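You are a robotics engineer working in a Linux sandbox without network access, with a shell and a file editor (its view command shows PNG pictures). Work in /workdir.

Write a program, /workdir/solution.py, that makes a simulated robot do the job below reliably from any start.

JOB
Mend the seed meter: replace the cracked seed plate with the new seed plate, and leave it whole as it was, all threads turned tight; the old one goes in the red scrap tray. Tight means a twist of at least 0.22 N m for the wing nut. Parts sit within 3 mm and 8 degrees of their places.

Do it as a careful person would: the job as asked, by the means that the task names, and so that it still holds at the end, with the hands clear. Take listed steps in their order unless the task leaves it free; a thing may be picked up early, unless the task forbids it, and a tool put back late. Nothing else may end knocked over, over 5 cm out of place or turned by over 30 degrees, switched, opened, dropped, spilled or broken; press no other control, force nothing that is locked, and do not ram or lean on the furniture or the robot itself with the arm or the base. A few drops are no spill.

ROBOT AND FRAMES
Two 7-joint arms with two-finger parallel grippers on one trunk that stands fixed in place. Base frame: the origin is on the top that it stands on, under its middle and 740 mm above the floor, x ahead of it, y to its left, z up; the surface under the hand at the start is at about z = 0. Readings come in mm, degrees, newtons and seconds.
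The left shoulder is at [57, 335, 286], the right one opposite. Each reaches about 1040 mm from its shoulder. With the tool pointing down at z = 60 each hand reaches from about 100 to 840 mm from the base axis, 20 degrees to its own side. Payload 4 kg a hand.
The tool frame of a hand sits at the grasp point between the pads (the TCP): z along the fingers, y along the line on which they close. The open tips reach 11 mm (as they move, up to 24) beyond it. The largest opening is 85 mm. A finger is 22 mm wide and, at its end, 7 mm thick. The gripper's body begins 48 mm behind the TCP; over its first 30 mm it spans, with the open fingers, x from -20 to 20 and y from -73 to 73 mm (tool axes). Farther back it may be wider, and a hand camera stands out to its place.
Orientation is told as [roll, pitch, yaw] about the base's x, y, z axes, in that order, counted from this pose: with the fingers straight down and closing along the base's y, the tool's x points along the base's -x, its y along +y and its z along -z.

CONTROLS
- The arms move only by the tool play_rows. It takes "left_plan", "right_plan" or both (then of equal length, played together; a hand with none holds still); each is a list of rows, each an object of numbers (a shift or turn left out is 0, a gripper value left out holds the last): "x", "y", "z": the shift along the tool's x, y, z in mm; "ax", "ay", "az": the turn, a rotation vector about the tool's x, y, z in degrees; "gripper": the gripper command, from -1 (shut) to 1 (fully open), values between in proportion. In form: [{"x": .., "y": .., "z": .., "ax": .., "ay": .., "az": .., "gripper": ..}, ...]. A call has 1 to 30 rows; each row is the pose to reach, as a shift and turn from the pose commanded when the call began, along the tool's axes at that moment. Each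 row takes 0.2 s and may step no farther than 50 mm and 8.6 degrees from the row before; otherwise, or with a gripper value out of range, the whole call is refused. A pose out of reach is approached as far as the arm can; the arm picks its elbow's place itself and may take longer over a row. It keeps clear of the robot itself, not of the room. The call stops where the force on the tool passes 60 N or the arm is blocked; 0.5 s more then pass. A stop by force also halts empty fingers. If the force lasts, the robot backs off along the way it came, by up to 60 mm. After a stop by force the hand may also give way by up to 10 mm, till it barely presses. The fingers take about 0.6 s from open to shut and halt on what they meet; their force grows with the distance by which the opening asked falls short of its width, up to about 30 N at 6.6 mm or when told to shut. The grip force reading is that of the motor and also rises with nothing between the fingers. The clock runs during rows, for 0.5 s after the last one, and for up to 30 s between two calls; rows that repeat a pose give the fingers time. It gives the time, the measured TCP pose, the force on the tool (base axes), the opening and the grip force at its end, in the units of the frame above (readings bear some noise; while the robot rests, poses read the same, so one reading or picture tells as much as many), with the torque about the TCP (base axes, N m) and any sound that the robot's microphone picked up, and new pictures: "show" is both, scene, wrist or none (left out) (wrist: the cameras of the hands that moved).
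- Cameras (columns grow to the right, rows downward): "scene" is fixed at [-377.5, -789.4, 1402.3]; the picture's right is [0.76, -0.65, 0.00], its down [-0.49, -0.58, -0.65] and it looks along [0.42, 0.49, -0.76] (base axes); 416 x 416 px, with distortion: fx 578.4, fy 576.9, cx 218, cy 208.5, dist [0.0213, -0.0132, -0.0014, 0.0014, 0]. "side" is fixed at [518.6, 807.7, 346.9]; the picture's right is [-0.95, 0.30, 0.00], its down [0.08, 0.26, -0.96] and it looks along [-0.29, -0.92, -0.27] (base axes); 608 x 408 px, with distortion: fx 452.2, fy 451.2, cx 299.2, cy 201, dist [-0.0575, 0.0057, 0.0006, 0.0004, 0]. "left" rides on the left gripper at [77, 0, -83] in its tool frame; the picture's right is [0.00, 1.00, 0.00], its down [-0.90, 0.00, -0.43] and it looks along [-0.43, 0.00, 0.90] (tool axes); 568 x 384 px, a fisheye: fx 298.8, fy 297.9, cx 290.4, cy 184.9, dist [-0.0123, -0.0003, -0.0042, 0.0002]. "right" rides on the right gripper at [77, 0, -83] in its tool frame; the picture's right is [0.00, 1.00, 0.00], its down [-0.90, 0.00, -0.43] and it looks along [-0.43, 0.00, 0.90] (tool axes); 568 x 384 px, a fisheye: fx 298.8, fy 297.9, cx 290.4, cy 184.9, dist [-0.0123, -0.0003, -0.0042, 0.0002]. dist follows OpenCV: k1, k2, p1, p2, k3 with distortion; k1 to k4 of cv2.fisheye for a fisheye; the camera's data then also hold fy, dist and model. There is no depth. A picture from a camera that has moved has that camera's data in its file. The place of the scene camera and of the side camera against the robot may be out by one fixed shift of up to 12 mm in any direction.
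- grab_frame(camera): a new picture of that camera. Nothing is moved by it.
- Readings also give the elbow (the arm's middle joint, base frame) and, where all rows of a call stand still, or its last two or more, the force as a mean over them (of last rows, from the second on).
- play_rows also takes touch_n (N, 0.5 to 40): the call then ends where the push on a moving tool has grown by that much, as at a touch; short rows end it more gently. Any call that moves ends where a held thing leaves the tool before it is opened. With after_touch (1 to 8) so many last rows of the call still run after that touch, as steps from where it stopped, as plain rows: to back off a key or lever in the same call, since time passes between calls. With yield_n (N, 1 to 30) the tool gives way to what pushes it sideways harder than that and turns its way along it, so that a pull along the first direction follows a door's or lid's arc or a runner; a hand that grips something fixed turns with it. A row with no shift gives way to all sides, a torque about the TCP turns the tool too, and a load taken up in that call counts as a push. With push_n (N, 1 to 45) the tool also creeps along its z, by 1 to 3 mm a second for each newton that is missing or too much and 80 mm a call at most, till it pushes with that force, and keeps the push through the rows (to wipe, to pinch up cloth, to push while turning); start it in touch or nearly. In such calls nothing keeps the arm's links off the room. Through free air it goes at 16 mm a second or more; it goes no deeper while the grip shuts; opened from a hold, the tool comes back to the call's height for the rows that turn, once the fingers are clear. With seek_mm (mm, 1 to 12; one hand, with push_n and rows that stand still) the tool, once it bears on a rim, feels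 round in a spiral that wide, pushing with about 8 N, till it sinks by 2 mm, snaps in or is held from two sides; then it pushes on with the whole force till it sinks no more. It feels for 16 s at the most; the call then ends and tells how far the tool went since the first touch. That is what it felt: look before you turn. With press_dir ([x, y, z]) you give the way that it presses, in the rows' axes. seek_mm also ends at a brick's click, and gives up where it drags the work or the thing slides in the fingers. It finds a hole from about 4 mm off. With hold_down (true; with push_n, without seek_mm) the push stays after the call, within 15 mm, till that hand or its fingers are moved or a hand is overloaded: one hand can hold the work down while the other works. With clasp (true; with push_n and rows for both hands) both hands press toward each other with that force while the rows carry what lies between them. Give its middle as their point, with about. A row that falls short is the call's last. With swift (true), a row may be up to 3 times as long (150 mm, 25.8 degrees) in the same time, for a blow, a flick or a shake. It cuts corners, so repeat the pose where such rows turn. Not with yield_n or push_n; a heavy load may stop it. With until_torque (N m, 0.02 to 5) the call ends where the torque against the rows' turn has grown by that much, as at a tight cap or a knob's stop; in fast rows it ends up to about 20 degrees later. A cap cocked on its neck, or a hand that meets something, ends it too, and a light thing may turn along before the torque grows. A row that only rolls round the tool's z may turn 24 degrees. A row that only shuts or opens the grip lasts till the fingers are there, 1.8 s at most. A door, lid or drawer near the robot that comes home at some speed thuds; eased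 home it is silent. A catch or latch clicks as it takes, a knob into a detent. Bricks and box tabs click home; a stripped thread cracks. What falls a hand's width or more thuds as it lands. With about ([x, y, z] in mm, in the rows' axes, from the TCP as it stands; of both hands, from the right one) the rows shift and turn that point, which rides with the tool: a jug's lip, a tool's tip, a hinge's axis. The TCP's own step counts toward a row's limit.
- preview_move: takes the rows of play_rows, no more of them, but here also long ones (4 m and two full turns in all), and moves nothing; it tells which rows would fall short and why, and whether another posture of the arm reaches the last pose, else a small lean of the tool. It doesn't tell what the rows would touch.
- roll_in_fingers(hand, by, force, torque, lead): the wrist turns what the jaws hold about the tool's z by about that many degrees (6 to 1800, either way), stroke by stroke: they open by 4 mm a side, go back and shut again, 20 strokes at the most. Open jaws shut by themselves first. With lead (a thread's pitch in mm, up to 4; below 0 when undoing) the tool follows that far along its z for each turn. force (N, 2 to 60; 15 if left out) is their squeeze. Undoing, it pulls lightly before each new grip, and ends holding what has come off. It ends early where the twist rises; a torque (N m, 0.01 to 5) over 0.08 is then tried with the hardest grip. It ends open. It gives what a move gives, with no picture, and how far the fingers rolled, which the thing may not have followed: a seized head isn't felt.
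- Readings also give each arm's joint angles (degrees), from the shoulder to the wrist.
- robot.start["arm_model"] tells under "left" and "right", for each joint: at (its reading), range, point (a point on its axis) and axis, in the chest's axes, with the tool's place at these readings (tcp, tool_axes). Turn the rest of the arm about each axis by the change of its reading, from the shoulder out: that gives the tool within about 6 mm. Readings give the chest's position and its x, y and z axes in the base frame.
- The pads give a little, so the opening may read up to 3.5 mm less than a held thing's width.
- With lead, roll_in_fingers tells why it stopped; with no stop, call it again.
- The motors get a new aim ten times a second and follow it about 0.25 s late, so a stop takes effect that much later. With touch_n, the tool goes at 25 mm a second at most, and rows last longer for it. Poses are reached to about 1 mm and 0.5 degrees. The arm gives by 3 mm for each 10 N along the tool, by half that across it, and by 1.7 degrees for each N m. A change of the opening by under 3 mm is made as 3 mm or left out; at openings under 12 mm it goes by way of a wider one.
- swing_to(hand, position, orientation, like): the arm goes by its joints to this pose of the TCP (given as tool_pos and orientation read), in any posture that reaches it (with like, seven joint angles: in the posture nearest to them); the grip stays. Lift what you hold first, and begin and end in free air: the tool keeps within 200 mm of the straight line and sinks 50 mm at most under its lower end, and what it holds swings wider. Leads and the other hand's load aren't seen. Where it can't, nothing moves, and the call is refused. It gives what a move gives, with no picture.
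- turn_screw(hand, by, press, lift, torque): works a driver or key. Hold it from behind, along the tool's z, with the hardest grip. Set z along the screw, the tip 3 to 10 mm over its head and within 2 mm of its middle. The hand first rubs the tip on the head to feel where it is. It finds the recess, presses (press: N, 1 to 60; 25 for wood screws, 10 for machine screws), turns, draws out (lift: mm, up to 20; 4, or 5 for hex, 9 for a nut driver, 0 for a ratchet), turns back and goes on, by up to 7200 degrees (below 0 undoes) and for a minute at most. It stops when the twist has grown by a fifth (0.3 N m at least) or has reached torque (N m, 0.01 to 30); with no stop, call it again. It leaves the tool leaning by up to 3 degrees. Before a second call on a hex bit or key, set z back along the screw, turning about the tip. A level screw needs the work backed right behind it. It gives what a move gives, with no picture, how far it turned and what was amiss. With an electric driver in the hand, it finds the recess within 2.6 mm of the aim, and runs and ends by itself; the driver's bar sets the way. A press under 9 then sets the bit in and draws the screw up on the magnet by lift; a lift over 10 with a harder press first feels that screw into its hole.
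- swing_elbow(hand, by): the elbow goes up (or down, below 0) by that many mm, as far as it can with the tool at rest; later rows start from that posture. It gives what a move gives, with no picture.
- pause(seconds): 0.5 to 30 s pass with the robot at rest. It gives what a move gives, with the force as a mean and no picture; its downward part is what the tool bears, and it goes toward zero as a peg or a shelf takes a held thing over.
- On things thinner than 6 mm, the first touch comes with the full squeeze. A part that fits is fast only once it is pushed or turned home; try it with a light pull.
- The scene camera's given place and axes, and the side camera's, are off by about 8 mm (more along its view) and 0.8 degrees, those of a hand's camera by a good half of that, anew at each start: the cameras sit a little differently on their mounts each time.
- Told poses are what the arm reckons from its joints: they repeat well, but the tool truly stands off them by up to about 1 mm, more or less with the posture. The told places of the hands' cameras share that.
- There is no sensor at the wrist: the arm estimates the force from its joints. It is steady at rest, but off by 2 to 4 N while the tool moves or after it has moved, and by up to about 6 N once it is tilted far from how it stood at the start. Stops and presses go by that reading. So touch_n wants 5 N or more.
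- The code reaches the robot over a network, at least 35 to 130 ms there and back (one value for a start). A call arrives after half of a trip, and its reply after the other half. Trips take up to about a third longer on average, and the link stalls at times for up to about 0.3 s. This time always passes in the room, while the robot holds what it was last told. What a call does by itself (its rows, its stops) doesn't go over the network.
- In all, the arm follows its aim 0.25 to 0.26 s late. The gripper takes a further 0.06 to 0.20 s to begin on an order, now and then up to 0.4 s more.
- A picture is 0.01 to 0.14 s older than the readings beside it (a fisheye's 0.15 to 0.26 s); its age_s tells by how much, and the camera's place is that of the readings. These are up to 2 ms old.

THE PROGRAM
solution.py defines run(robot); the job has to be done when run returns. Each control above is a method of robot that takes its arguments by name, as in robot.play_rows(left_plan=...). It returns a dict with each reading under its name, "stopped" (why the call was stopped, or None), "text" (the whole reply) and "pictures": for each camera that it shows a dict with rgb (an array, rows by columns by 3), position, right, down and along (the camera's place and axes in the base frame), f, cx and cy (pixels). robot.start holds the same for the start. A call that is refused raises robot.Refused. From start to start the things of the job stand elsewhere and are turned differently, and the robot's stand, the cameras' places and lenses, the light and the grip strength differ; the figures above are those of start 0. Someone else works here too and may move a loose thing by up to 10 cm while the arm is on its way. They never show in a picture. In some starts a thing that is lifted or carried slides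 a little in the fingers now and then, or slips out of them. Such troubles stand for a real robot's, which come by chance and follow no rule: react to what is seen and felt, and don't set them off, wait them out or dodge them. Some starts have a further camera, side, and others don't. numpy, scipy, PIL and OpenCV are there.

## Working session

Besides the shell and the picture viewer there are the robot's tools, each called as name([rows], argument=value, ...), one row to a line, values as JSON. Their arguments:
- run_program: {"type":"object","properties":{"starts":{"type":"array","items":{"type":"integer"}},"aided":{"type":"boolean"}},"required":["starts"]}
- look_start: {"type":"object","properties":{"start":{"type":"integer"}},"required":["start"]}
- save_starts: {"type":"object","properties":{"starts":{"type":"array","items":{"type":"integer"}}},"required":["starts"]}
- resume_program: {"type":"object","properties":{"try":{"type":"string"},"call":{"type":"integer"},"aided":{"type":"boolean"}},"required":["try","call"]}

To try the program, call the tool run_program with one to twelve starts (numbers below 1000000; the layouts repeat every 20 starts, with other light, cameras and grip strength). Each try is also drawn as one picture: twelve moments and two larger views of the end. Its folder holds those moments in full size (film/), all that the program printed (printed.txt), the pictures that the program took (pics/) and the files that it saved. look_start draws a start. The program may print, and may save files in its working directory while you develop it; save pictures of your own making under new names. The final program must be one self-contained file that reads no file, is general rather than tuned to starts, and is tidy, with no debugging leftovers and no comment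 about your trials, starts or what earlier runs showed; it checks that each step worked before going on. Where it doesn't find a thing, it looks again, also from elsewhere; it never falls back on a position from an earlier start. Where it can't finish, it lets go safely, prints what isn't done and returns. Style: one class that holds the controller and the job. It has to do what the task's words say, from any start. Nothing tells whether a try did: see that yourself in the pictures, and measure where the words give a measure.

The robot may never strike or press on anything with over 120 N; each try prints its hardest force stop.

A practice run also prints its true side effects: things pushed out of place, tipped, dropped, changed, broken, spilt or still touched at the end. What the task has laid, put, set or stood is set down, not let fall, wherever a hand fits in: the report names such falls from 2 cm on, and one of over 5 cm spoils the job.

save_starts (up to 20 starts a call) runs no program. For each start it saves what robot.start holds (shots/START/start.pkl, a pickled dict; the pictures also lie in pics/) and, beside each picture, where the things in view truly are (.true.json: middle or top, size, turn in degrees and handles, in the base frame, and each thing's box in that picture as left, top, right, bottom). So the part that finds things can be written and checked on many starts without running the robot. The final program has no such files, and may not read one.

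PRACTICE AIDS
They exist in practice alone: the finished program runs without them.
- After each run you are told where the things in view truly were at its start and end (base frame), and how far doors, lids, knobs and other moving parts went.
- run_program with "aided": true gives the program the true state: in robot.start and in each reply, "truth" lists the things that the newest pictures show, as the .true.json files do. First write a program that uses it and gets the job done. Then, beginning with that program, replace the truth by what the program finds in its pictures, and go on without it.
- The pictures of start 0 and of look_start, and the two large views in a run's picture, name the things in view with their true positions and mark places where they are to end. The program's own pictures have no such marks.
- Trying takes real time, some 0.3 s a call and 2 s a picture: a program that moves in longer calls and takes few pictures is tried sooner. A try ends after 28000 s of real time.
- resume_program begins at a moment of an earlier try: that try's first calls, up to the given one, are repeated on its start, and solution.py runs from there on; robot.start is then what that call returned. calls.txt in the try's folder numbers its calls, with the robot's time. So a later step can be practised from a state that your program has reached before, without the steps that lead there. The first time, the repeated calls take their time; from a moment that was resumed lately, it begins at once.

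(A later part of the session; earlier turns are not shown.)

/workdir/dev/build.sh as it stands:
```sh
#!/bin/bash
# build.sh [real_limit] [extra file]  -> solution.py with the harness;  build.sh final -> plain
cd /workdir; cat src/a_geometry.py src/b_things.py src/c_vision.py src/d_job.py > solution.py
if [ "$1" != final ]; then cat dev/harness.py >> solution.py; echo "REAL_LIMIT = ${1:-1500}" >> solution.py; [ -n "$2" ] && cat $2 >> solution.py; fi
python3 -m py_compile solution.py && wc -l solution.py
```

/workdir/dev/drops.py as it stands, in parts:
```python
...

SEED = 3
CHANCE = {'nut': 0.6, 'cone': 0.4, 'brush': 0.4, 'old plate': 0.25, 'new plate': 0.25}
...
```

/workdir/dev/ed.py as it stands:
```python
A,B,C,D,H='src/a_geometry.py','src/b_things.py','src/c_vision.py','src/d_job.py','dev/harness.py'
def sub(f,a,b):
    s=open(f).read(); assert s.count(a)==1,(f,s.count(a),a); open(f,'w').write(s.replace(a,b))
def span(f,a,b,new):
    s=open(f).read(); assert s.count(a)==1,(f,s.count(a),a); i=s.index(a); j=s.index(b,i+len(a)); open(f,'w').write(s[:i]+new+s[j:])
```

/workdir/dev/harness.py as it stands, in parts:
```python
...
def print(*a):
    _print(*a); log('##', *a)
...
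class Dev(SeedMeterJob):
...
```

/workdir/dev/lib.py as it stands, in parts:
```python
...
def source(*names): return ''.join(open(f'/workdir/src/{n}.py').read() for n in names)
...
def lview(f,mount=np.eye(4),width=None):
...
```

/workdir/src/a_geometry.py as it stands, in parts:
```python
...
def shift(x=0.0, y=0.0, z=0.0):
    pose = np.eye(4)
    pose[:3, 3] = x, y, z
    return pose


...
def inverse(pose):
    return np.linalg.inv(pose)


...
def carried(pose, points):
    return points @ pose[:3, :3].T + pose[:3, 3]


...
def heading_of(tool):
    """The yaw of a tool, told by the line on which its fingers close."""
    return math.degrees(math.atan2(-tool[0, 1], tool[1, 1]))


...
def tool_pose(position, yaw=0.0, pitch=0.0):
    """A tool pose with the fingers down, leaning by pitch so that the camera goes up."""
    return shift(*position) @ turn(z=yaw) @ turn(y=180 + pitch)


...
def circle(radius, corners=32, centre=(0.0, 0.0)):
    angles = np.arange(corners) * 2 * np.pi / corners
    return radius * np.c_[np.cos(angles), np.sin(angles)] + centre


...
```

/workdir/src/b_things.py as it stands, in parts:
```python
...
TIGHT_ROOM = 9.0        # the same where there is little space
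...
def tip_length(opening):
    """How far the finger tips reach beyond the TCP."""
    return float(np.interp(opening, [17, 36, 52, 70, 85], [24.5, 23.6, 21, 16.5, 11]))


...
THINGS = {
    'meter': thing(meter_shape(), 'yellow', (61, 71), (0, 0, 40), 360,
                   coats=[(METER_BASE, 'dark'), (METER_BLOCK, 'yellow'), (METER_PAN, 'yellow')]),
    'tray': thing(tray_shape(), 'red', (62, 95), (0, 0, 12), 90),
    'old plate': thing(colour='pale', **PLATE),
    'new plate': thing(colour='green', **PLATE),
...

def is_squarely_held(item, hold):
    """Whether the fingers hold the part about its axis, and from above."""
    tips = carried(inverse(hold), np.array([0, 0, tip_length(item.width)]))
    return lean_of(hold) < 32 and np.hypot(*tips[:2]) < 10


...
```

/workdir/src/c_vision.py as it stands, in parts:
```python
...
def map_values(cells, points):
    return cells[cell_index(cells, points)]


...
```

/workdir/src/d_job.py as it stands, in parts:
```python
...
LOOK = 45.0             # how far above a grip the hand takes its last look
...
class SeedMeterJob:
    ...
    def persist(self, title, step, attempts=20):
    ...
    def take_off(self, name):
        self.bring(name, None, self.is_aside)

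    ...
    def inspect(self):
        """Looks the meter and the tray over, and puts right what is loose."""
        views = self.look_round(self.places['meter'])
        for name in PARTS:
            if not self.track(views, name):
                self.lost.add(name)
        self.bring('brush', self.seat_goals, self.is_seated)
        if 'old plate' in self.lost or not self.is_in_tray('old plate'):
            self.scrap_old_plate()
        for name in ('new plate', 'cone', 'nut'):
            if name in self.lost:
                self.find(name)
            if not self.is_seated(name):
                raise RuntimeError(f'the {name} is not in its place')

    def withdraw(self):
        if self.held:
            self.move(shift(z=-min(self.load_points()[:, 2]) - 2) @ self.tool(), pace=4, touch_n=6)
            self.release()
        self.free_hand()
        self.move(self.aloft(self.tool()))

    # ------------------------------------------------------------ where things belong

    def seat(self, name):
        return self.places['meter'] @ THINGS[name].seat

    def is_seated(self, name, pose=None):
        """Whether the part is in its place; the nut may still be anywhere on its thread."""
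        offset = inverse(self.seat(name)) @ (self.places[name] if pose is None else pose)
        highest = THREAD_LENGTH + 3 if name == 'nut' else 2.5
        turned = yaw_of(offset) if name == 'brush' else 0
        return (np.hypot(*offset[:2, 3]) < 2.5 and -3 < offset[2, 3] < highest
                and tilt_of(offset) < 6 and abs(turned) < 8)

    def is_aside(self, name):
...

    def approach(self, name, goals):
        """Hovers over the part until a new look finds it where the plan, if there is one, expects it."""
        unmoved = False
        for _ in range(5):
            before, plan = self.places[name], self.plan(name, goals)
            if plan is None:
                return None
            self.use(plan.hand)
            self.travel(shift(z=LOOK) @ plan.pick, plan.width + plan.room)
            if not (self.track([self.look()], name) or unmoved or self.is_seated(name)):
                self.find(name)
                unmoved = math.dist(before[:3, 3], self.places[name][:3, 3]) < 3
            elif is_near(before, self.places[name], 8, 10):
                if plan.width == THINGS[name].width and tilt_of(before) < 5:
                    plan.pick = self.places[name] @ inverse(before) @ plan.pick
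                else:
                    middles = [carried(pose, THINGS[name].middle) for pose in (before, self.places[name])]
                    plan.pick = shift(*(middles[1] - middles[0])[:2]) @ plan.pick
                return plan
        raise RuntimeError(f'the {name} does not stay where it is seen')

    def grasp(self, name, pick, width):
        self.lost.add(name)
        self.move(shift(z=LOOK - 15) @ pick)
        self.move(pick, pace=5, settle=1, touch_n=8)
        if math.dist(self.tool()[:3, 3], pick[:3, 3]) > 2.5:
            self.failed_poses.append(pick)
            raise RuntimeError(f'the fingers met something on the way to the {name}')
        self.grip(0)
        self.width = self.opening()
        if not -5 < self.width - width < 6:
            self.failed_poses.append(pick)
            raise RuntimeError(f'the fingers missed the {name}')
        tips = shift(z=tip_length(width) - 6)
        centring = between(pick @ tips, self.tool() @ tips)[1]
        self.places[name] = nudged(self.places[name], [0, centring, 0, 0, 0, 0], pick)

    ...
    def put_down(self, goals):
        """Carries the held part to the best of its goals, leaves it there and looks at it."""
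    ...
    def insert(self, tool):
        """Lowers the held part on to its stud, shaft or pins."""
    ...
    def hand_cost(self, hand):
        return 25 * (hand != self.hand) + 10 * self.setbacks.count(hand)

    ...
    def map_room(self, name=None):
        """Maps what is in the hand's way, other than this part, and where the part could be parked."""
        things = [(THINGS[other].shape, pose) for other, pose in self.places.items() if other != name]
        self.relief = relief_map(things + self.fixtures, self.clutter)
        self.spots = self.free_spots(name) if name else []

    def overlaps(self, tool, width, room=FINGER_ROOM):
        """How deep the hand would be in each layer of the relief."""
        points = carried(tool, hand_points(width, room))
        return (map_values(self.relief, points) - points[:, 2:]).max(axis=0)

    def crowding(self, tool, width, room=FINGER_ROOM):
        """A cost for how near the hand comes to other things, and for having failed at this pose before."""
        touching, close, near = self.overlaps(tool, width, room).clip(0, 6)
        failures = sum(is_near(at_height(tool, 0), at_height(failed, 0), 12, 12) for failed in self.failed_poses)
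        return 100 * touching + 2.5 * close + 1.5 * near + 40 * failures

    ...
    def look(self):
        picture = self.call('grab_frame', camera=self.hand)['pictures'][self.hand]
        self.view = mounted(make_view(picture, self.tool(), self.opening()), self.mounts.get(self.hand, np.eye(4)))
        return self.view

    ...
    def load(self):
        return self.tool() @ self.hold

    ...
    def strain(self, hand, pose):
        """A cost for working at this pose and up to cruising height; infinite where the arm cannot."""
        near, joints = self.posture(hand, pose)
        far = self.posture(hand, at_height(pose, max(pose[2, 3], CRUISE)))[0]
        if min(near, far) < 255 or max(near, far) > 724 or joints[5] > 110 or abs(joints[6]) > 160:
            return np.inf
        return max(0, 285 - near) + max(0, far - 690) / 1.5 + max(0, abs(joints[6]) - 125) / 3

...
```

```bash
cd /workdir; sed -n '244,623p' runs/027_start4402/log.txt | grep -v '^[0-9]' | cut -c1-150; sed -n '244,623p' runs/027_start4402/log.txt | grep 'stopped\|EXC' | cut -c1-170
```

```text
== fit the cone 363.0 call 177
   plan cone left pick [ 119.9 -144.5   23.2] 180 pitch 0 w 52 cost 25 cpu 1.8
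   note cone 0.92 [ 119.8 -144.7    0.4] yaw -0.6 tilt 0.1 None
   load cone  [-0.1  0.3 -0. ] [0. 0. 0.] at [ 119.9 -143.5  102.2] yaw -0.7 tilt 0.4
   goal cone insert [288.8  -0.1  80.8] -179 pitch 0 tilt 0 cost 0
## fit the cone: the cone slipped out of the fingers
   note cone 0.93 [163.4 -21.3  20.6] yaw -104.2 tilt 177.8 None
   plan cone left pick [156.2 -27.9  24.1] 44 pitch -40 w 52 cost 68 cpu 3.0
   note cone 0.19 [163.4 -22.5  20.8] yaw -156.5 tilt 179.3 None
   note cone 0.79 [163.2 -21.3  20.4] yaw -175.6 tilt 177.8 None
   plan cone left pick [160.1 -26.4  28.9] 60 pitch -24 w 52 cost 58 cpu 2.6
   note cone 0.92 [163.5 -22.3  20.1] yaw 178.4 tilt 178.8 None
   load cone  [-0.1  0.  -0.1] [-0.   0.1  0. ] at [164.1 -22.5 121.1] yaw -178.5 tilt 178.9
   goal cone set_down [335.5 178.8  31.1] 90 pitch 74 tilt 83 cost 382
   load cone  [ 1.  -0.2 -0.4] [-0.   0.3  0.1] at [335.6 167.4 128.9] yaw 119.3 tilt 82.7
   note nut 0.85 [384.8 216.8  -0.4] yaw -112.6 tilt 0.6 None
   note cone 0.83 [333.  132.4  20.8] yaw -41.5 tilt 177.9 None
   plan cone left pick [344.7 138.7  22.1] -152 pitch -40 w 52 cost 86 cpu 5.1
   note cone 0.92 [333.1 132.3  20.2] yaw -34.1 tilt 179.4 None
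   load cone SLID [-7.5  0.   6.7] [ 0.   1.5 -0.1] at [324.  127.2 120.6] yaw -58.9 tilt 178.8
   goal cone set_down [446.3 263.   41.2] -150 pitch 80 tilt 59 cost 307
   load cone SLID [-5.  -0.1 17.2] [ 0.1 12.9 -0.3] at [472.9 279.5 116.4] yaw -60.1 tilt 45.9
   goal cone set_down [353.7 279.2  50.5] -120 pitch 74 tilt 52 cost 274
   load cone  [ 0.5 -0.1 -0.9] [-0.1 -0.7  0.3] at [366.9 303.9 123.2] yaw -30.1 tilt 52.7
   note nut 0.89 [384.5 216.4  -0.6] yaw -112.7 tilt 0.6 None
   note cone 0.94 [345.4 274.   -0.4] yaw 0.8 tilt 0.8 None
   plan cone left pick [345.2 273.7  22.6] -179 pitch 0 w 52 cost 11 cpu 2.1
   note cone 0.94 [345.6 274.2  -0.3] yaw 0.4 tilt 0.4 None
   load cone  [ 0.1 -0.1 -0. ] [-0.  -0.1  0. ] at [346.  275.1 102.6] yaw 0.3 tilt 0.3
   goal cone insert [289.8  -0.2  81. ] -180 pitch 1 tilt 0 cost 1
   load cone  [ 0.  -0.  -0.1] [-0.  -0.1  0. ] at [288.5   0.8 102.2] yaw 0.0 tilt 0.4
   load cone  [-0.  -0.1 -0.1] [-0. -0.  0.] at [288.6   0.7  96.4] yaw 0.0 tilt 0.4
   meter [290.6   1.3   0.2] 0.01
   load cone  [0.1 0.  0. ] [-0.  0.  0.] at [291.    1.3  96. ] yaw 0.0 tilt 0.0
   meter [290.9   1.2  -0. ] -0.01
   note cone 0.86 [290.6   1.2  57.8] yaw -0.3 tilt 0.2 None
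== put on and tighten the wing nut 591.6 call 289
   plan nut left pick [384.2 216.5  27.4] 90 pitch 0 w 17 cost 3 cpu 0.7
   note nut 0.93 [384.9 216.6  -0.5] yaw -112.6 tilt 0.4 None
   load nut  [-0.1  0.1 -0.1] [0. 0. 0.] at [385.7 217.3 102.3] yaw -112.8 tilt 0.4
   goal nut insert [290.4   1.4 105.7] 83 pitch 0 tilt 0 cost 10
## put on and tighten the wing nut: the nut slipped out of the fingers
   note nut 0.91 [361.7 164.2   0.7] yaw 65.8 tilt 1.2 None
   plan nut left pick [361.2 164.5  28.7] 88 pitch 1 w 17 cost 13 cpu 0.7
   note nut 0.94 [361.6 163.7   0.4] yaw 65.7 tilt 0.7 None
   load nut  [-0.5  0.5 -0.2] [ 0.  -0.4  0.1] at [362.2 164.4 102.2] yaw 65.5 tilt 0.2
   goal nut insert [290.6   1.1 105.8] 83 pitch 1 tilt 0 cost 10
## put on and tighten the wing nut: the nut slipped out of the fingers
   note nut 0.80 [312.3 103.8   8.1] yaw -168.0 tilt 87.3 None
   plan nut left pick [310.3 112.5  30.9] 30 pitch 8 w 17 cost 101 cpu 0.7
   note nut 0.94 [312.  102.9   8.1] yaw -168.3 tilt 87.5 None
## put on and tighten the wing nut: the nut slipped out of the fingers
   note nut 0.69 [318.8 113.9   7.9] yaw -124.6 tilt 87.7 None
   plan nut right pick [314.  120.9  29.4] -145 pitch 0 w 17 cost 76 cpu 0.9
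   note nut 0.95 [318.5 113.4   8.3] yaw -124.6 tilt 87.5 None
   load nut UNSURE [0. 0. 0.] [0. 0. 0.] at [318.2 111.7 109.2] yaw -124.4 tilt 87.5
   goal nut set_down [121.1 144.5  33. ] -150 pitch 0 tilt 87 cost 150
   load nut UNSURE [0. 0. 0.] [0. 0. 0.] at [124.5 136.9 111. ] yaw -129.0 tilt 87.3
   note nut 0.78 [121.  137.7  10.2] yaw -131.3 tilt 90.1 None
   plan nut right pick [112.  153.   21.1] -60 pitch 0 w 44 cost 34 cpu 1.2
   note nut 0.81 [120.6 138.   10. ] yaw -131.3 tilt 90.3 None
   load nut  [-0.1  0.  -0. ] [-0. -0.  0.] at [120.9 137.9 110.3] yaw -133.6 tilt 90.4
   goal nut set_down [127.6 144.   25.5] 0 pitch 68 tilt 23 cost 256
   load nut  [-0.1  0.2 -0. ] [-0.  -0.   0.2] at [123.8 144.2 106. ] yaw -72.2 tilt 22.5
   note nut 0.44 [120.  146.5   4.8] yaw 98.4 tilt 22.6 None
   note nut 0.88 [123.7 145.1  -0.7] yaw 106.2 tilt 0.4 None
   plan nut right pick [123.6 145.2  27.3] -96 pitch 0 w 17 cost 0 cpu 0.8
   note nut 0.93 [123.6 144.4  -0.5] yaw 106.1 tilt 0.2 None
   load nut  [ 0.3 -0.   0.2] [-0.  -0.2 -0. ] at [123.  144.5 101.4] yaw 106.3 tilt 0.4
   goal nut insert [291.7   0.9 106. ] -83 pitch 0 tilt 0 cost 11
   load nut  [-0.1  0.2 -0.1] [0.  0.1 0.1] at [291.9   2.2 102.7] yaw 120.1 tilt 0.3
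   load nut  [-0.  -0.1 -0. ] [-0.  0.  0.] at [291.8   2.2  96.2] yaw 120.1 tilt 0.3
   meter [289.8   0.4  -0.1] 0.08
   load nut  [0.2 0.1 0.1] [ 0.  -0.1  0. ] at [290.4   0.8  96.4] yaw 120.1 tilt 0.3
   meter [289.8   0.6  -0.3] 0.12
   load nut  [-0.1 -0.1 -0.1] [-0.   0.1 -0. ] at [289.2   0.7  96.2] yaw 120.1 tilt 0.5
   meter [289.8   0.4  -0.2] 0.13
   load nut  [-0.1  0.2 -0. ] [0.  0.1 0. ] at [290.1  -0.1  96. ] yaw 120.0 tilt 0.1
   meter [290.2   0.5  -0.2] 0.14
   note nut 0.91 [289.8   0.3  85.1] yaw 120.1 tilt 0.1 None
   meter [289.9   0.4  -0.2] 0.11
   note nut 0.95 [289.7   0.2  85.3] yaw 119.9 tilt 0.1 None
   proof 0.29
   proof 0.36
   proof 0.54
   note nut 0.89 [289.6   0.6  77.7] yaw -131.8 tilt 0.3 None
== check the work 1024.4 call 470
191 fit>bring>carry>put_down>move EXC the cone slipped out of the fingers time_s: 393.8 | left_tool_pos: [256.3, -28.8, 124.6] | left_orientation: [0.3, -0.1, -179.8] | l
286 588.9 carry>put_down>insert>move l [291.1   0.4  80.8] [  -0.4    0.8 -179.7] w 51.6 F [ 1.1 -0.7  2.5] Tz 0.05 J [ 47  32 -12 113  12  36 -68] stopped in row 11 (lef
302 tighten_nut>fit>bring>carry>put_down>move EXC the nut slipped out of the fingers time_s: 613.7 | left_tool_pos: [346.4, 130.8, 130.3] | left_orientation: [-0.1, -0.2,
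321 tighten_nut>fit>bring>carry>put_down>move EXC the nut slipped out of the fingers time_s: 647.0 | left_tool_pos: [314.7, 57.0, 130.1] | left_orientation: [-0.1, 0.8, 8
339 tighten_nut>fit>bring>carry>lift>move EXC the nut slipped out of the fingers time_s: 706.2 | left_tool_pos: [310.3, 111.3, 82.9] | left_orientation: [-0.2, 8.2, 30.1]
460 1010.3 tighten_nut>turn_nut>twist r [289.8  -0.3 105.8] [  -0.5    0.2 -126.5] w 17.1 F [1.8 0.1 1.9] Tz 0.07 J [ 32  32 -32 111  24  43 -24] stopped in row 4 (right 
463 1015.3 tighten_nut>turn_nut>twist r [289.9  -0.3 105.7] [  -0.6   -0.2 -141.1] w 17.1 F [ 1.6  0.5 -0.3] Tz -0.07 J [ 36  31 -26 111  19  42 -34] stopped in row 3 (ri
466 1019.8 tighten_nut>turn_nut>twist r [290.   -0.2 105.7] [  -0.4   -0.1 -152.4] w 17.7 F [0.8 1.3 0.9] Tz 0.04 J [ 38  31 -23 111  17  41 -43] stopped in row 2 (right 
```

```bash
cd /workdir; cat > /tmp/e.py <<'EOF'
import sys; sys.path.insert(0,'dev')
from ed import *
sub(B,'''def is_squarely_held(item, hold):''','''def nips_on(points):
    """Upright pinches on any bit of a part with these points: tool pose, width, and a cost for a small bit."""
    for yaw, aside in itertools.product(range(0, 360, 15), range(-32, 33, 4)):
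        tips = tool_pose((*points[:, :2].mean(axis=0), points[:, 2].min() + 2), yaw) @ shift(x=aside)
        x, y, _ = carried(inverse(tips), points).T
        if (abs(x) < 7).any():
            low, high = y[abs(x) < 13].min(), y[abs(x) < 13].max()
            if high - low < 70:
                yield (tips @ shift(y=(low + high) / 2, z=-tip_length(high - low)), round(high - low),
                       40 * np.mean(abs(x) > 10))


def is_squarely_held(item, hold):''')
sub(D,'''        self.lost.add(name)
        raise RuntimeError(f'no way is seen to take the {name}')
''','''        self.lost.add(name)
        if not self.is_seated(name):
            self.drag_clear(name)
        raise RuntimeError(f'the {name} could not be taken where it lay')

    def drag_clear(self, name):
        """Pinches the part by whatever sticks out, and slides it toward the open."""
        self.map_room(name)
        points = carried(self.places[name], THINGS[name].shape.points)

        def burial(way):
            passed = np.vstack([points + share * np.r_[way, 0] for share in np.linspace(0.2, 1, 5)])
            return (map_values(self.relief, passed) - passed[:, 2:]).clip(0).mean(axis=0) @ [10, 3, 1]

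        slide, options = shift(*min(circle(35, 24), key=burial), 1.5), []
        for pick, width, cost in nips_on(points):
            lift = max(0.0, self.overlaps(pick, width, TIGHT_ROOM)[0] + 0.5)
            pick = shift(z=lift) @ pick
            cost += lift ** 2 + sum(self.crowding(pose, width, TIGHT_ROOM) for pose in (pick, slide @ pick))
            options += [(cost + self.strain(hand, pick) + self.hand_cost(hand), hand, pick, width)
                        for hand in self.arms if lift < 7.5 and np.isfinite(self.strain(hand, pick))]
        if options:
            _, hand, pick, width = min(options, key=lambda option: option[0])
            self.use(hand)
            self.travel(shift(z=LOOK) @ pick, width + TIGHT_ROOM)
            self.failed_poses.append(pick)
            self.move(pick, pace=5, settle=1, touch_n=8)
            self.grip(0)
            self.move(slide @ self.tool(), pace=5, touch_n=10)
''')
EOF
python3 /tmp/e.py
cat > dev/g1.py <<'EOF'
import sys; sys.path.insert(0,'/workdir/dev')
from lib import *; from lib import _s
exec(source('d_job'),globals())
t='027_start6604'
ss=sorted(glob.glob(f'runs/{t}/s*.pk')); st=pickle.load(open(ss[1],'rb'))
class J(SeedMeterJob):
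    def use(self,h): self.out=[h]
    def travel(self,g,o): self.out+=[(g[:3,3]-[0,0,45]).round(),round(heading_of(g)),o]; self.g=shift(z=-45)@g
    def tool(self): return getattr(self,'g',np.eye(4))
    def move(self,g,**k): self.end=g
    def grip(self,o): pass
j=J(SimpleNamespace(start=_s)); vars(j).update(st)
v=lview(f'runs/{t}/p092.pkl'); j.view=v; j.places=v.data['places']
for k in range(3):
    t0=time.time(); j.drag_clear('nut'); print(j.out, (j.end-j.g)[:3,3], round(time.time()-t0,1))
EOF
OMP_NUM_THREADS=1 python3 dev/g1.py
```

```text
['left', array([181.,  12.,  32.]), 135, 49.0] [-24.75  24.75   1.5 ] 1.1
['left', array([177.,  19.,  32.]), 120, 51.0] [-24.75  24.75   1.5 ] 0.8
['left', array([171.,  18.,  33.]), 135, 44.0] [-24.75  24.75   1.5 ] 0.9
```

```bash
cd /workdir; cat > /tmp/e.py <<'EOF'
import sys; sys.path.insert(0,'dev')
from ed import *
span(D,'''        self.lost.add(name)
        if not self.is_seated(name):
            self.drag_clear(name)''','''    def approach(self, name, goals):''','''        self.ease_out(name)

    def ease_out(self, name):
        """Pinches the part by whatever sticks out, slides it toward the open, and parks it."""
        self.lost.add(name)
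        self.map_room(name)
        points = carried(self.places[name], THINGS[name].shape.points)

        def burial(way):
            passed = np.vstack([points + share * np.r_[way, 5] for share in np.linspace(0.2, 1, 5)])
            return (map_values(self.relief, passed) - passed[:, 2:]).clip(0).mean(axis=0) @ [10, 3, 1]

        slide, options = shift(*min(circle(25, 24), key=burial), 5), []
        for pick, width, cost in nips_on(points):
            lift = max(0.0, self.overlaps(pick, width, TIGHT_ROOM)[0] + 0.5)
            pick = shift(z=lift) @ pick
            cost += lift ** 2 + sum(self.crowding(pose, width, TIGHT_ROOM) for pose in (pick, slide @ pick))
            options += [(cost + self.strain(hand, pick) + self.hand_cost(hand), hand, pick, width)
                        for hand in self.arms if lift < 7.5 and np.isfinite(self.strain(hand, pick))]
        if not options or self.is_seated(name):
            raise RuntimeError(f'no way is seen to take the {name}')
        _, hand, pick, width = min(options, key=lambda option: option[0])
        self.use(hand)
        self.travel(shift(z=LOOK) @ pick, width + TIGHT_ROOM)
        self.grasp(name, pick, width, give=width - 2)
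        self.failed_poses.append(pick)
        start = self.tool()
        self.move(slide @ start, pace=5, touch_n=10)
        self.places[name] = self.tool() @ inverse(start) @ self.places[name]
        self.lift(name)
        self.put_down(None)

''')
sub(D,'''    def grasp(self, name, pick, width):
''','''    def grasp(self, name, pick, width, give=5):
        """Goes down and shuts the fingers, which may end narrower than the width by give."""
''')
sub(D,'if not -5 < self.width - width < 6:','if not -give < self.width - width < 6:')
EOF
python3 /tmp/e.py
cat > dev/res.py <<'EOF'

def run(robot):
    job = Dev(robot)
    try:
        vars(job).update({k: v for k, v in pickle.load(open('/workdir/runs/027_start6604/s014.pk', 'rb')).items() if k not in ('t0', 'count', 'deadline')})
        d = pickle.load(open('/workdir/runs/027_start6604/p060.pkl', 'rb')); job.places = d['places']; job.lost = d['lost']; job.fallen = {'nut'}
        job.look()
        job.persist('nut', lambda: job.take_off('nut'), 6)
        job.persist('withdraw the hand', job.withdraw)
    except SystemError: print('GUARD')
    except Exception: print(traceback.format_exc()[-900:])
    print('sim', job.state['time_s'], 'real', round(time.time() - job.t0), 'calls', job.count)
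EOF
dev/build.sh 900 dev/res.py
```

```text
1778 solution.py
```

resume_program(try="027_start6604", call=58)

```text
start 6604: the program ran to its end; ended at 418 s after 128 calls; force stops 0; side effects: none; picture: runs/028_start6604/film.png
truly, at the start (base frame, mm): seed plate middle [72.0, 144.0, 11.0], turned 119.0 degrees; cut-off brush middle [304.0, -50.0, 51.0], turned -90.0 degrees; hub cone middle [240.0, -50.0, 68.0], turned -90.0 degrees; wing nut middle [240.0, -50.0, 89.0], turned -90.0 degrees; cracked seed plate middle [240.0, -50.0, 47.0], turned -90.0 degrees; red scrap tray top [260.0, -340.0, 4.0], turned -90.0 degrees; oil bottle middle [615.0, -550.0, 109.0], turned -84.0 degrees; squeeze bottle middle [592.0, -670.0, 86.0], turned -71.0 degrees; leaflet middle [515.0, -56.0, 133.0], turned -77.0 degrees; red scrap tray middle [260.0, -340.0, 13.0], turned -90.0 degrees
truly, at the end (base frame, mm): seed plate middle [71.0, 144.0, 11.0], turned 119.0 degrees; cut-off brush middle [304.0, -50.0, 51.0], turned -90.0 degrees; hub cone middle [276.0, 203.0, 10.0], turned -90.0 degrees; wing nut middle [214.0, 120.0, 11.0], turned -107.0 degrees; cracked seed plate middle [240.0, -50.0, 47.0], turned -90.0 degrees; red scrap tray top [260.0, -340.0, 4.0], turned -90.0 degrees
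nut: the nut slipped out of the fingers
nut: the cone was moved to get at the nut
sim 417.9 real 836 calls 128
```

```bash
cd /workdir; cut -c1-170 runs/028_start6604/log.txt | grep -v 'twist\|LOOK search' | head -120
```

```text
1 LOOK look>look
== nut 166.2 call 1
2 168.0 search>look_round>travel>move l [238.9  34.5 209.7] [  0.1   0.1 121.2] w 85.3 F [-0.3 -1.1  0.5] Tz 0.12 J [ 57  12  -2 113   0  55   0]  
   note nut 0.83 [182.2  20.6  23.5] yaw 9.9 tilt 128.2 None
   plan nut NONE
   plan cone left pick [241.5 -52.6  82.3] 120 pitch -8 w 52 cost 4 cpu 1.8
9 187.9 carry>approach>travel>move l [241.9 -53.3 170.4] [ -0.3  -8.  119.6] w 74.1 F [ 0.3 -0.9 -0.7] Tz 0.0 J [65 29  1 95 -1 64 -3]  
10 189.9 carry>approach>travel>move l [240.8 -51.9 126.5] [ -0.3  -8.  119.6] w 74.1 F [0.2 0.3 0.7] Tz 0.07 J [65 33  1 98 -1 57 -3]  
11 LOOK carry>approach>look>look
   note cone 0.69 [240.2 -50.3  57.8] yaw -0.4 tilt 0.2 None
12 191.0 dig_out>carry>grasp>move l [241.4 -53.1 111.8] [  0.2  -8.2 119.6] w 74.1 F [-0.3  0.1  1.1] Tz 0.13 J [64 34  0 98 -1 55 -3]  
13 193.0 dig_out>carry>grasp>move l [241.9 -53.4  82.9] [  0.2  -8.2 119.6] w 74.1 F [ 0.  -1.1 -0.8] Tz 0.02 J [ 64  37   0 100  -1  51  -3]  
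14 194.9 dig_out>carry>grasp>grip l [242.1 -53.4  83.1] [  0.   -8.3 119.6] w 51.9 F [ 0.3 -0.9 -0.7] Tz -0.03 J [ 64  37   0 100  -1  51  -3]  
15 LOOK carry>lift>look>look
16 196.6 dig_out>carry>lift>move l [241.7 -53.3 127. ] [  0.   -8.1 119.6] w 51.9 F [-0.1 -0.2 -0.6] Tz 0.05 J [65 33  2 98 -2 57 -2]  
17 LOOK look_at_load>look_at_load>look>look
   load cone  [-0.2 -0.  -0.2] [-0.   0.1  0. ] at [240.2 -50.  102.1] yaw -0.3 tilt 0.1
   goal cone set_down [241.6 140.8  24.9] 120 pitch -8 tilt 0 cost 0
18 199.6 dig_out>carry>put_down>move l [241.2 141.  126.6] [  0.   -8.1 120.1] w 51.9 F [-0.6 -0.6 -0.6] Tz 0.14 J [ 50  17   3 128   1  44  12]  
19 LOOK look_at_load>look_at_load>look>look
   load cone  [-0.1  0.1 -0.1] [ 0. -0. -0.] at [239.5 144.3 101.9] yaw 0.2 tilt 0.2
20 201.5 carry>put_down>set_down>move l [241.8 140.2  58.2] [  0.   -8.1 120.1] w 51.9 F [-0.8  0.9 -1. ] Tz -0.21 J [ 50  28   2 132   1  28  11]  
21 204.8 carry>put_down>set_down>move l [242.1 140.4  24.6] [  0.   -8.1 120.1] w 51.9 F [ 0.1 -0.2  0.6] Tz 0.1 J [ 50  33   2 133   1  21  11] stopped in row 13 (left h
22 206.1 carry>put_down>release>grip l [241.4 141.2  24.6] [  0.   -8.1 120.1] w 74.3 F [ 0.7 -0.1  0.4] Tz 0.14 J [ 50  33   2 133   1  21  11]  
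23 207.9 carry>put_down>release>move l [241.8 141.   84.3] [  0.   -8.1 120.1] w 74.3 F [-0.5 -0.5 -0.3] Tz -0.3 J [ 49  23   2 131   2  34  11]  
24 LOOK carry>put_down>look>look
   note cone 0.85 [240.3 143.7  -0.2] yaw 0.2 tilt 0.1 None
   plan nut NONE
25 210.7 ease_out>travel>rise>move l [241.1 141.5 170.1] [  0.   -7.9 120.1] w 74.3 F [-0.4  0.3 -1.1] Tz -0.04 J [ 49  11   1 124   2  53  11]  
26 212.3 dig_out>ease_out>travel>move l [180.8  11.4 169.3] [ -0.1  -0.3 134.7] w 49.1 F [-0.8  0.  -0.9] Tz -0.03 J [ 66  15  -3 117   1  48 -25]  
27 213.9 dig_out>ease_out>travel>move l [181.5  12.5  78.4] [ -0.3   0.2 135.2] w 49.1 F [-0.2 -0.5 -0.9] Tz 0.06 J [ 68  26  -1 124   1  29 -26]  
28 214.7 dig_out>ease_out>grasp>move l [181.6  11.9  64. ] [  0.3  -0.2 134.7] w 49.1 F [-0.7 -0.2 -0.2] Tz 0.22 J [ 67  29  -2 125   1  26 -24]  
29 216.9 dig_out>ease_out>grasp>move l [181.7  11.7  32.5] [  0.2   0.3 135.2] w 49.1 F [ 1.  -0.3  0.1] Tz 0.12 J [ 68  33  -1 127   1  20 -25]  
30 218.8 dig_out>ease_out>grasp>grip l [181.5  11.3  34.3] [  0.    0.3 135.3] w 22.0 F [0.7 0.3 3.1] Tz 0.11 J [ 69  33  -1 126   1  20 -26]  
31 221.2 bring>dig_out>ease_out>move l [172.   30.1  39.7] [  0.    0.7 135.3] w 17.2 F [ 4.6 -3.2  3.2] Tz 0.11 J [ 69  31   0 130   1  18 -26]  
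32 LOOK ease_out>lift>look>look
33 223.4 dig_out>ease_out>lift>move l [169.9  33.2 126.5] [  0.    0.1 135.2] w 17.2 F [-0.8 -0.1 -1.3] Tz 0.01 J [ 68  18  -2 125   1  37 -26]  
34 LOOK look_at_load>look_at_load>look>look
   load nut UNSURE [0. 0. 0.] [ 0. -0.  0.] at [170.4  42.3 115.7] yaw 9.5 tilt 128.4
35 PREVIEW every row is in reach
   goal nut set_down [ 287.  -194.8   24.1] 180 pitch 56 tilt 80 cost 183
36 take_off>bring>dig_out>ease_out>put_down>move EXC the nut slipped out of the fingers time_s: 228.1 | left_tool_pos: [284.3, -189.5, 128.1] | left_orientation: [-0.2, 0
## nut: the nut slipped out of the fingers
37 229.3 free_hand>grip l [ 284.3 -189.6  128. ] [ -0.1   0.1 178.6] w 14.0 F [ 0.3  0.4 -0.6] Tz -0.03 J [ 72  44  10  75  -8  62 -60]  
38 230.1 free_hand>rise>move l [ 284.6 -189.3  170.1] [ -0.1   0.1 178.6] w 14.0 F [-0.5 -1.4 -0.9] Tz 0.23 J [ 72  41  10  72  -7  67 -60]  
39 233.0 search>look_round>travel>move l [ 278.1 -182.5  210.1] [ -0.1  -0.2 113.2] w 85.3 F [-0.3  0.6 -0.6] Tz -0.08 J [63 38 -7 70  4 72 -3]  
   note nut 0.83 [ 342.  -144.    22.6] yaw 163.9 tilt 178.1 None
   plan nut left pick [ 337.  -146.6   37.5] 25 pitch -32 w 17 cost 92 cpu 1.9
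46 252.4 carry>approach>travel>move l [ 336.2 -146.7  169.8] [ -0.1 -32.1  25.2] w 39.6 F [0.3 0.3 0.7] Tz -0.1 J [86 44 16 77 23 67 71]  
47 253.8 carry>approach>travel>move l [ 337.4 -146.5   82.3] [  0.  -32.1  25.2] w 39.6 F [0.4 0.2 0.9] Tz 0.03 J [86 51 16 81 23 57 66]  
48 LOOK carry>approach>look>look
   note nut 0.89 [ 341.1 -143.9   22.3] yaw 162.8 tilt 178.5 None
49 254.8 bring>carry>grasp>move l [ 335.8 -146.8   67.7] [  0.  -32.1  25.2] w 39.6 F [0.1 0.2 1. ] Tz -0.02 J [86 53 16 82 23 55 65]  
50 257.1 bring>carry>grasp>move l [ 336.2 -146.4   38.1] [  0.2 -31.6  25. ] w 39.6 F [0.4 0.8 0.2] Tz -0.15 J [85 55 16 82 23 52 64]  
51 258.3 bring>carry>grasp>grip l [ 336.  -146.9   39.2] [  0.2 -31.6  25. ] w 18.3 F [-0.4  0.4  2.8] Tz -0.06 J [85 55 16 82 23 53 64]  
52 LOOK carry>lift>look>look
53 260.7 bring>carry>lift>move l [ 335.6 -145.7  139.2] [  0.2 -31.7  25. ] w 18.3 F [ 1.1  1.4 -0.2] Tz 0.07 J [85 46 16 79 22 63 70]  
54 LOOK look_at_load>look_at_load>look>look
   load nut  [-0.1 -0.1 -0.1] [ 0.  -0.  -0.1] at [ 340.4 -143.   122.3] yaw -174.5 tilt 178.0
55 PREVIEW every row is in reach
   goal nut set_down [192.9 118.3  25.1] 60 pitch 62 tilt 86 cost 166
56 264.6 bring>carry>put_down>move l [193.5 118.5 147.1] [ 0.   0.  60.1] w 18.3 F [ 0.7  0.1 -1.3] Tz 0.1 J [ 69   7  13 134  -3  38  66]  
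57 268.0 bring>carry>put_down>move l [192.7 117.9 127.6] [-0.2 62.  59.8] w 18.3 F [-1.6  0.4  0.9] Tz 0.06 J [-19  47 -18 140 -51  49 175]  
58 LOOK look_at_load>look_at_load>look>look
   load nut  [-0.4 -0.   0.9] [ 0.6 -1.3 -0.2] at [183.5 102.6 122.3] yaw 59.3 tilt 87.3
59 270.7 carry>put_down>set_down>move l [193.2 117.9  57.6] [-0.2 62.1 59.8] w 18.3 F [-1.1  0.8  0.7] Tz 0.36 J [-27  65 -28 137 -46  31 174]  
60 273.7 carry>put_down>set_down>move l [192.9 118.8  25.7] [-0.1 62.2 59.8] w 18.3 F [-1.2  2.   4.4] Tz 0.39 J [-35  76 -37 135 -24  22 154]  
61 274.9 carry>put_down>release>grip l [192.9 118.6  24.6] [-0.1 62.2 59.8] w 40.5 F [-1.1  0.9  2.2] Tz 0.39 J [-35  76 -37 135 -24  22 155]  
62 276.6 carry>put_down>release>move l [192.2 118.6  84.7] [ 0.  62.  59.9] w 40.5 F [-1.1  0.7  1.2] Tz 0.24 J [-36  66 -42 138 -26  26 149]  
63 277.6 look_round>travel>rise>move l [192.3 118.3 169.9] [ 0.  61.7 59.8] w 40.5 F [-0.5  1.9  0.7] Tz 0.06 J [-41  49 -51 139 -31  40 142]  
64 280.2 look_round>travel>rise>move l [192.6 118.  170.3] [ 0.1  0.3 59.9] w 40.5 F [-0.2  0.9  0. ] Tz -0.06 J [ 19   7 -42 131   6  44  55]  
65 283.9 search>look_round>travel>swing l [184.  103.5 210.1] [ -0.1   0.2 118.4] w 40.5 F [ 0.9  0.9 -0.6] Tz -0.06 J [ 46   1 -16 126   0  53   0]  
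66 285.1 search>look_round>travel>move l [184.1 103.1 209.9] [  0.1  -0.2 118.9] w 85.3 F [ 0.3  0.2 -0.1] Tz -0.04 J [ 46   2 -16 125   0  54   0]  
   note cone 0.85 [239.9 143.6   0.1] yaw 0.1 tilt 0.1 None
   note new plate 0.84 [ 71.6 144.2   0.3] yaw 28.9 tilt 0.2 None
   note nut 0.72 [196.3 116.9   9.5] yaw 83.0 tilt 91.1 None
   plan nut NONE
   plan cone left pick [244.9 146.5  25.3] -150 pitch -16 w 52 cost 21 cpu 0.8
73 318.0 carry>approach>travel>move l [245.6 146.5 170.1] [   0.1  -15.8 -149.7] w 74.3 F [ 0.  -1.1 -0.1] Tz 0.05 J [ 30  11   2 126 -18  52 -46]  
74 319.6 carry>approach>travel>move l [243.7 147.   69.8] [  -0.2  -15.9 -149.9] w 74.3 F [0.6 0.5 0.6] Tz 0.16 J [ 28  26  -1 134 -26  31 -36]  
75 LOOK carry>approach>look>look
   note cone 0.85 [240.7 144.5  -0.2] yaw 0.1 tilt 0.1 None
76 320.6 dig_out>carry>grasp>move l [245.4 148.   55.1] [   0.2  -16.3 -150.1] w 74.3 F [0.2 0.3 1.5] Tz 0.04 J [ 25  29  -3 134 -27  28 -33]  
77 322.8 dig_out>carry>grasp>move l [246.5 146.8  25.4] [   0.1  -15.7 -150.1] w 74.3 F [ 0.  -0.1  1. ] Tz -0.07 J [ 24  35  -6 135 -30  21 -30]  
78 324.7 dig_out>carry>grasp>grip l [246.4 146.9  25.3] [   0.   -15.7 -150.1] w 51.9 F [ 0.1 -0.2  1.1] Tz -0.05 J [ 24  35  -5 135 -30  21 -30]  
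79 LOOK carry>lift>look>look
80 327.1 dig_out>carry>lift>move l [246.5 147.1 128. ] [   0.1  -15.7 -150.1] w 51.9 F [-0.9 -1.1 -1.3] Tz 0.1 J [ 30  17   2 130 -20  44 -42]  
81 LOOK look_at_load>look_at_load>look>look
   load cone  [0.1 0.1 0.1] [ 0.  -0.1 -0. ] at [241.1 144.5 102.5] yaw 0.1 tilt 0.2
   goal cone set_down [281.3 206.5  25.6] -150 pitch -15 tilt 0 cost 1
82 329.1 dig_out>carry>put_down>move l [280.9 206.8 126.9] [   0.1  -15.7 -150.1] w 51.9 F [ 0.1 -0.4 -1.5] Tz 0.05 J [ 20  18   6 128 -18  47 -30]  
83 LOOK look_at_load>look_at_load>look>look
   load cone  [-0.3 -0.1 -0.2] [-0.   0.1  0. ] at [275.3 204.1 101.6] yaw 0.1 tilt 0.2
84 330.9 carry>put_down>set_down>move l [281.  206.2  58. ] [  -0.3  -15.4 -149.5] w 51.9 F [ 0.   0.4 -0.9] Tz 0.18 J [ 18  29   3 132 -23  32 -24]  
85 334.3 carry>put_down>set_down>move l [281.7 206.6  25.1] [   0.   -15.5 -150.3] w 51.9 F [0.1 1.2 0.5] Tz 0.11 J [ 15  35   0 133 -26  25 -20] stopped in row 13 (left 
86 335.7 carry>put_down>release>grip l [281.7 206.6  25.1] [   0.   -15.5 -150.3] w 74.3 F [-0.1  1.   0.2] Tz 0.1 J [ 15  35   0 133 -26  25 -20]  
87 337.3 carry>put_down>release>move l [282.1 206.9  85.6] [   0.2  -15.5 -150.3] w 74.3 F [ 0.4  0.5 -0.5] Tz -0.04 J [ 18  24   4 131 -21  38 -26]  
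88 LOOK carry>put_down>look>look
   note cone 0.92 [276.3 203.6  -0.3] yaw -0.1 tilt 0.1 None
   plan nut right pick [213.7 120.6  21.1] -168 pitch 0 w 44 cost 69 cpu 1.2
89 339.7 approach>use>rise>move l [281.6 207.3 170.4] [   0.3  -15.3 -150.2] w 74.3 F [-0.7 -0.7  0.3] Tz -0.03 J [ 21  12   7 125 -15  55 -34]  
90 341.6 carry>approach>use>move l [366.5 160.7 389.4] [   0.1   -0.5 -149.9] w 74.3 F [ 1.2  0.6 -1.3] Tz 0.02 J [ 30   5   2  86  -1  89 -58]  
91 347.4 carry>approach>use>swing l [ 86.2 628.7 390.2] [ 0.1  0.2 -4.9] w 74.3 F [ 0.1  0.5 -0.8] Tz 0.04 J [-69  -2  15  94   1  89 -91]  
92 354.3 gauge_camera>look_round>travel>swing r [248.8 -35.9 390.4] [   0.3   -0.1 -122.9] w 85.3 F [ 0.6 -1.6  0.7] Tz 0.15 J [54  5 -3 86  0 89  0]  
93 356.3 gauge_camera>look_round>travel>move r [239.9 -49.3 169.6] [  -0.3    0.1 -122.5] w 85.3 F [ 0.2 -0.2 -0.6] Tz 0.18 J [ 56  14  -2 119   0  47   0]  
95 LOOK gauge_camera>look_round>look>look
97 LOOK gauge_camera>look_round>look>look
99 LOOK gauge_camera>look_round>look>look
   gauge [ 0.6 -1.2  0.6 -0.1  0.  -0. ] [238.8 -50.    0. ] -0.19
100 368.6 carry>approach>travel>move r [214.  121.6 169.4] [   0.     0.1 -167.8] w 65.9 F [-0.8 -0.1  0.3] Tz -0.03 J [ 67  31  -6  92   4  57 -62]  
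101 370.2 carry>approach>travel>move r [213.2 119.8  66.8] [  -0.2    0.1 -167.5] w 65.9 F [-0.7 -2.6 -2. ] Tz 0.11 J [ 68  39  -5  99   5  41 -63]  
102 LOOK carry>approach>look>look
   note nut 0.72 [196.2 116.6   9.6] yaw 83.5 tilt 91.1 None
103 371.8 dig_out>carry>grasp>move r [213.9 120.7  51.2] [   0.1   -0.3 -167.6] w 66.4 F [ 0.2  0.1 -0.6] Tz 0.04 J [ 68  41  -5  99   5  40 -63]  
104 374.0 dig_out>carry>grasp>move r [213.5 120.4  20.9] [   0.2    0.5 -167.6] w 65.9 F [-0.4 -1.  -0.1] Tz 0.27 J [ 69  44  -4 100   5  35 -64]  
105 375.4 dig_out>carry>grasp>grip r [213.9 119.8  22.2] [   0.1    0.4 -167.6] w 43.3 F [ 1.1 -2.5  2.3] Tz 0.19 J [ 69  44  -4 100   5  35 -63]  
106 LOOK carry>lift>look>look
107 377.8 dig_out>carry>lift>move r [213.8 120.2 123.2] [   0.3    0.2 -167.5] w 43.3 F [-0.9 -0.9 -0.1] Tz 0.0 J [ 68  34  -5  96   4  50 -62]  
108 LOOK look_at_load>look_at_load>look>look
   load nut  [-0. -0.  0.] [ 0. -0. -0.] at [196.  115.9 110.7] yaw 85.1 tilt 91.3
```

```bash
cd /workdir; sed -i 's/^SEED = 3/SEED = 11/' dev/drops.py; dev/build.sh 3000 dev/drops.py
```

```text
1797 solution.py
```

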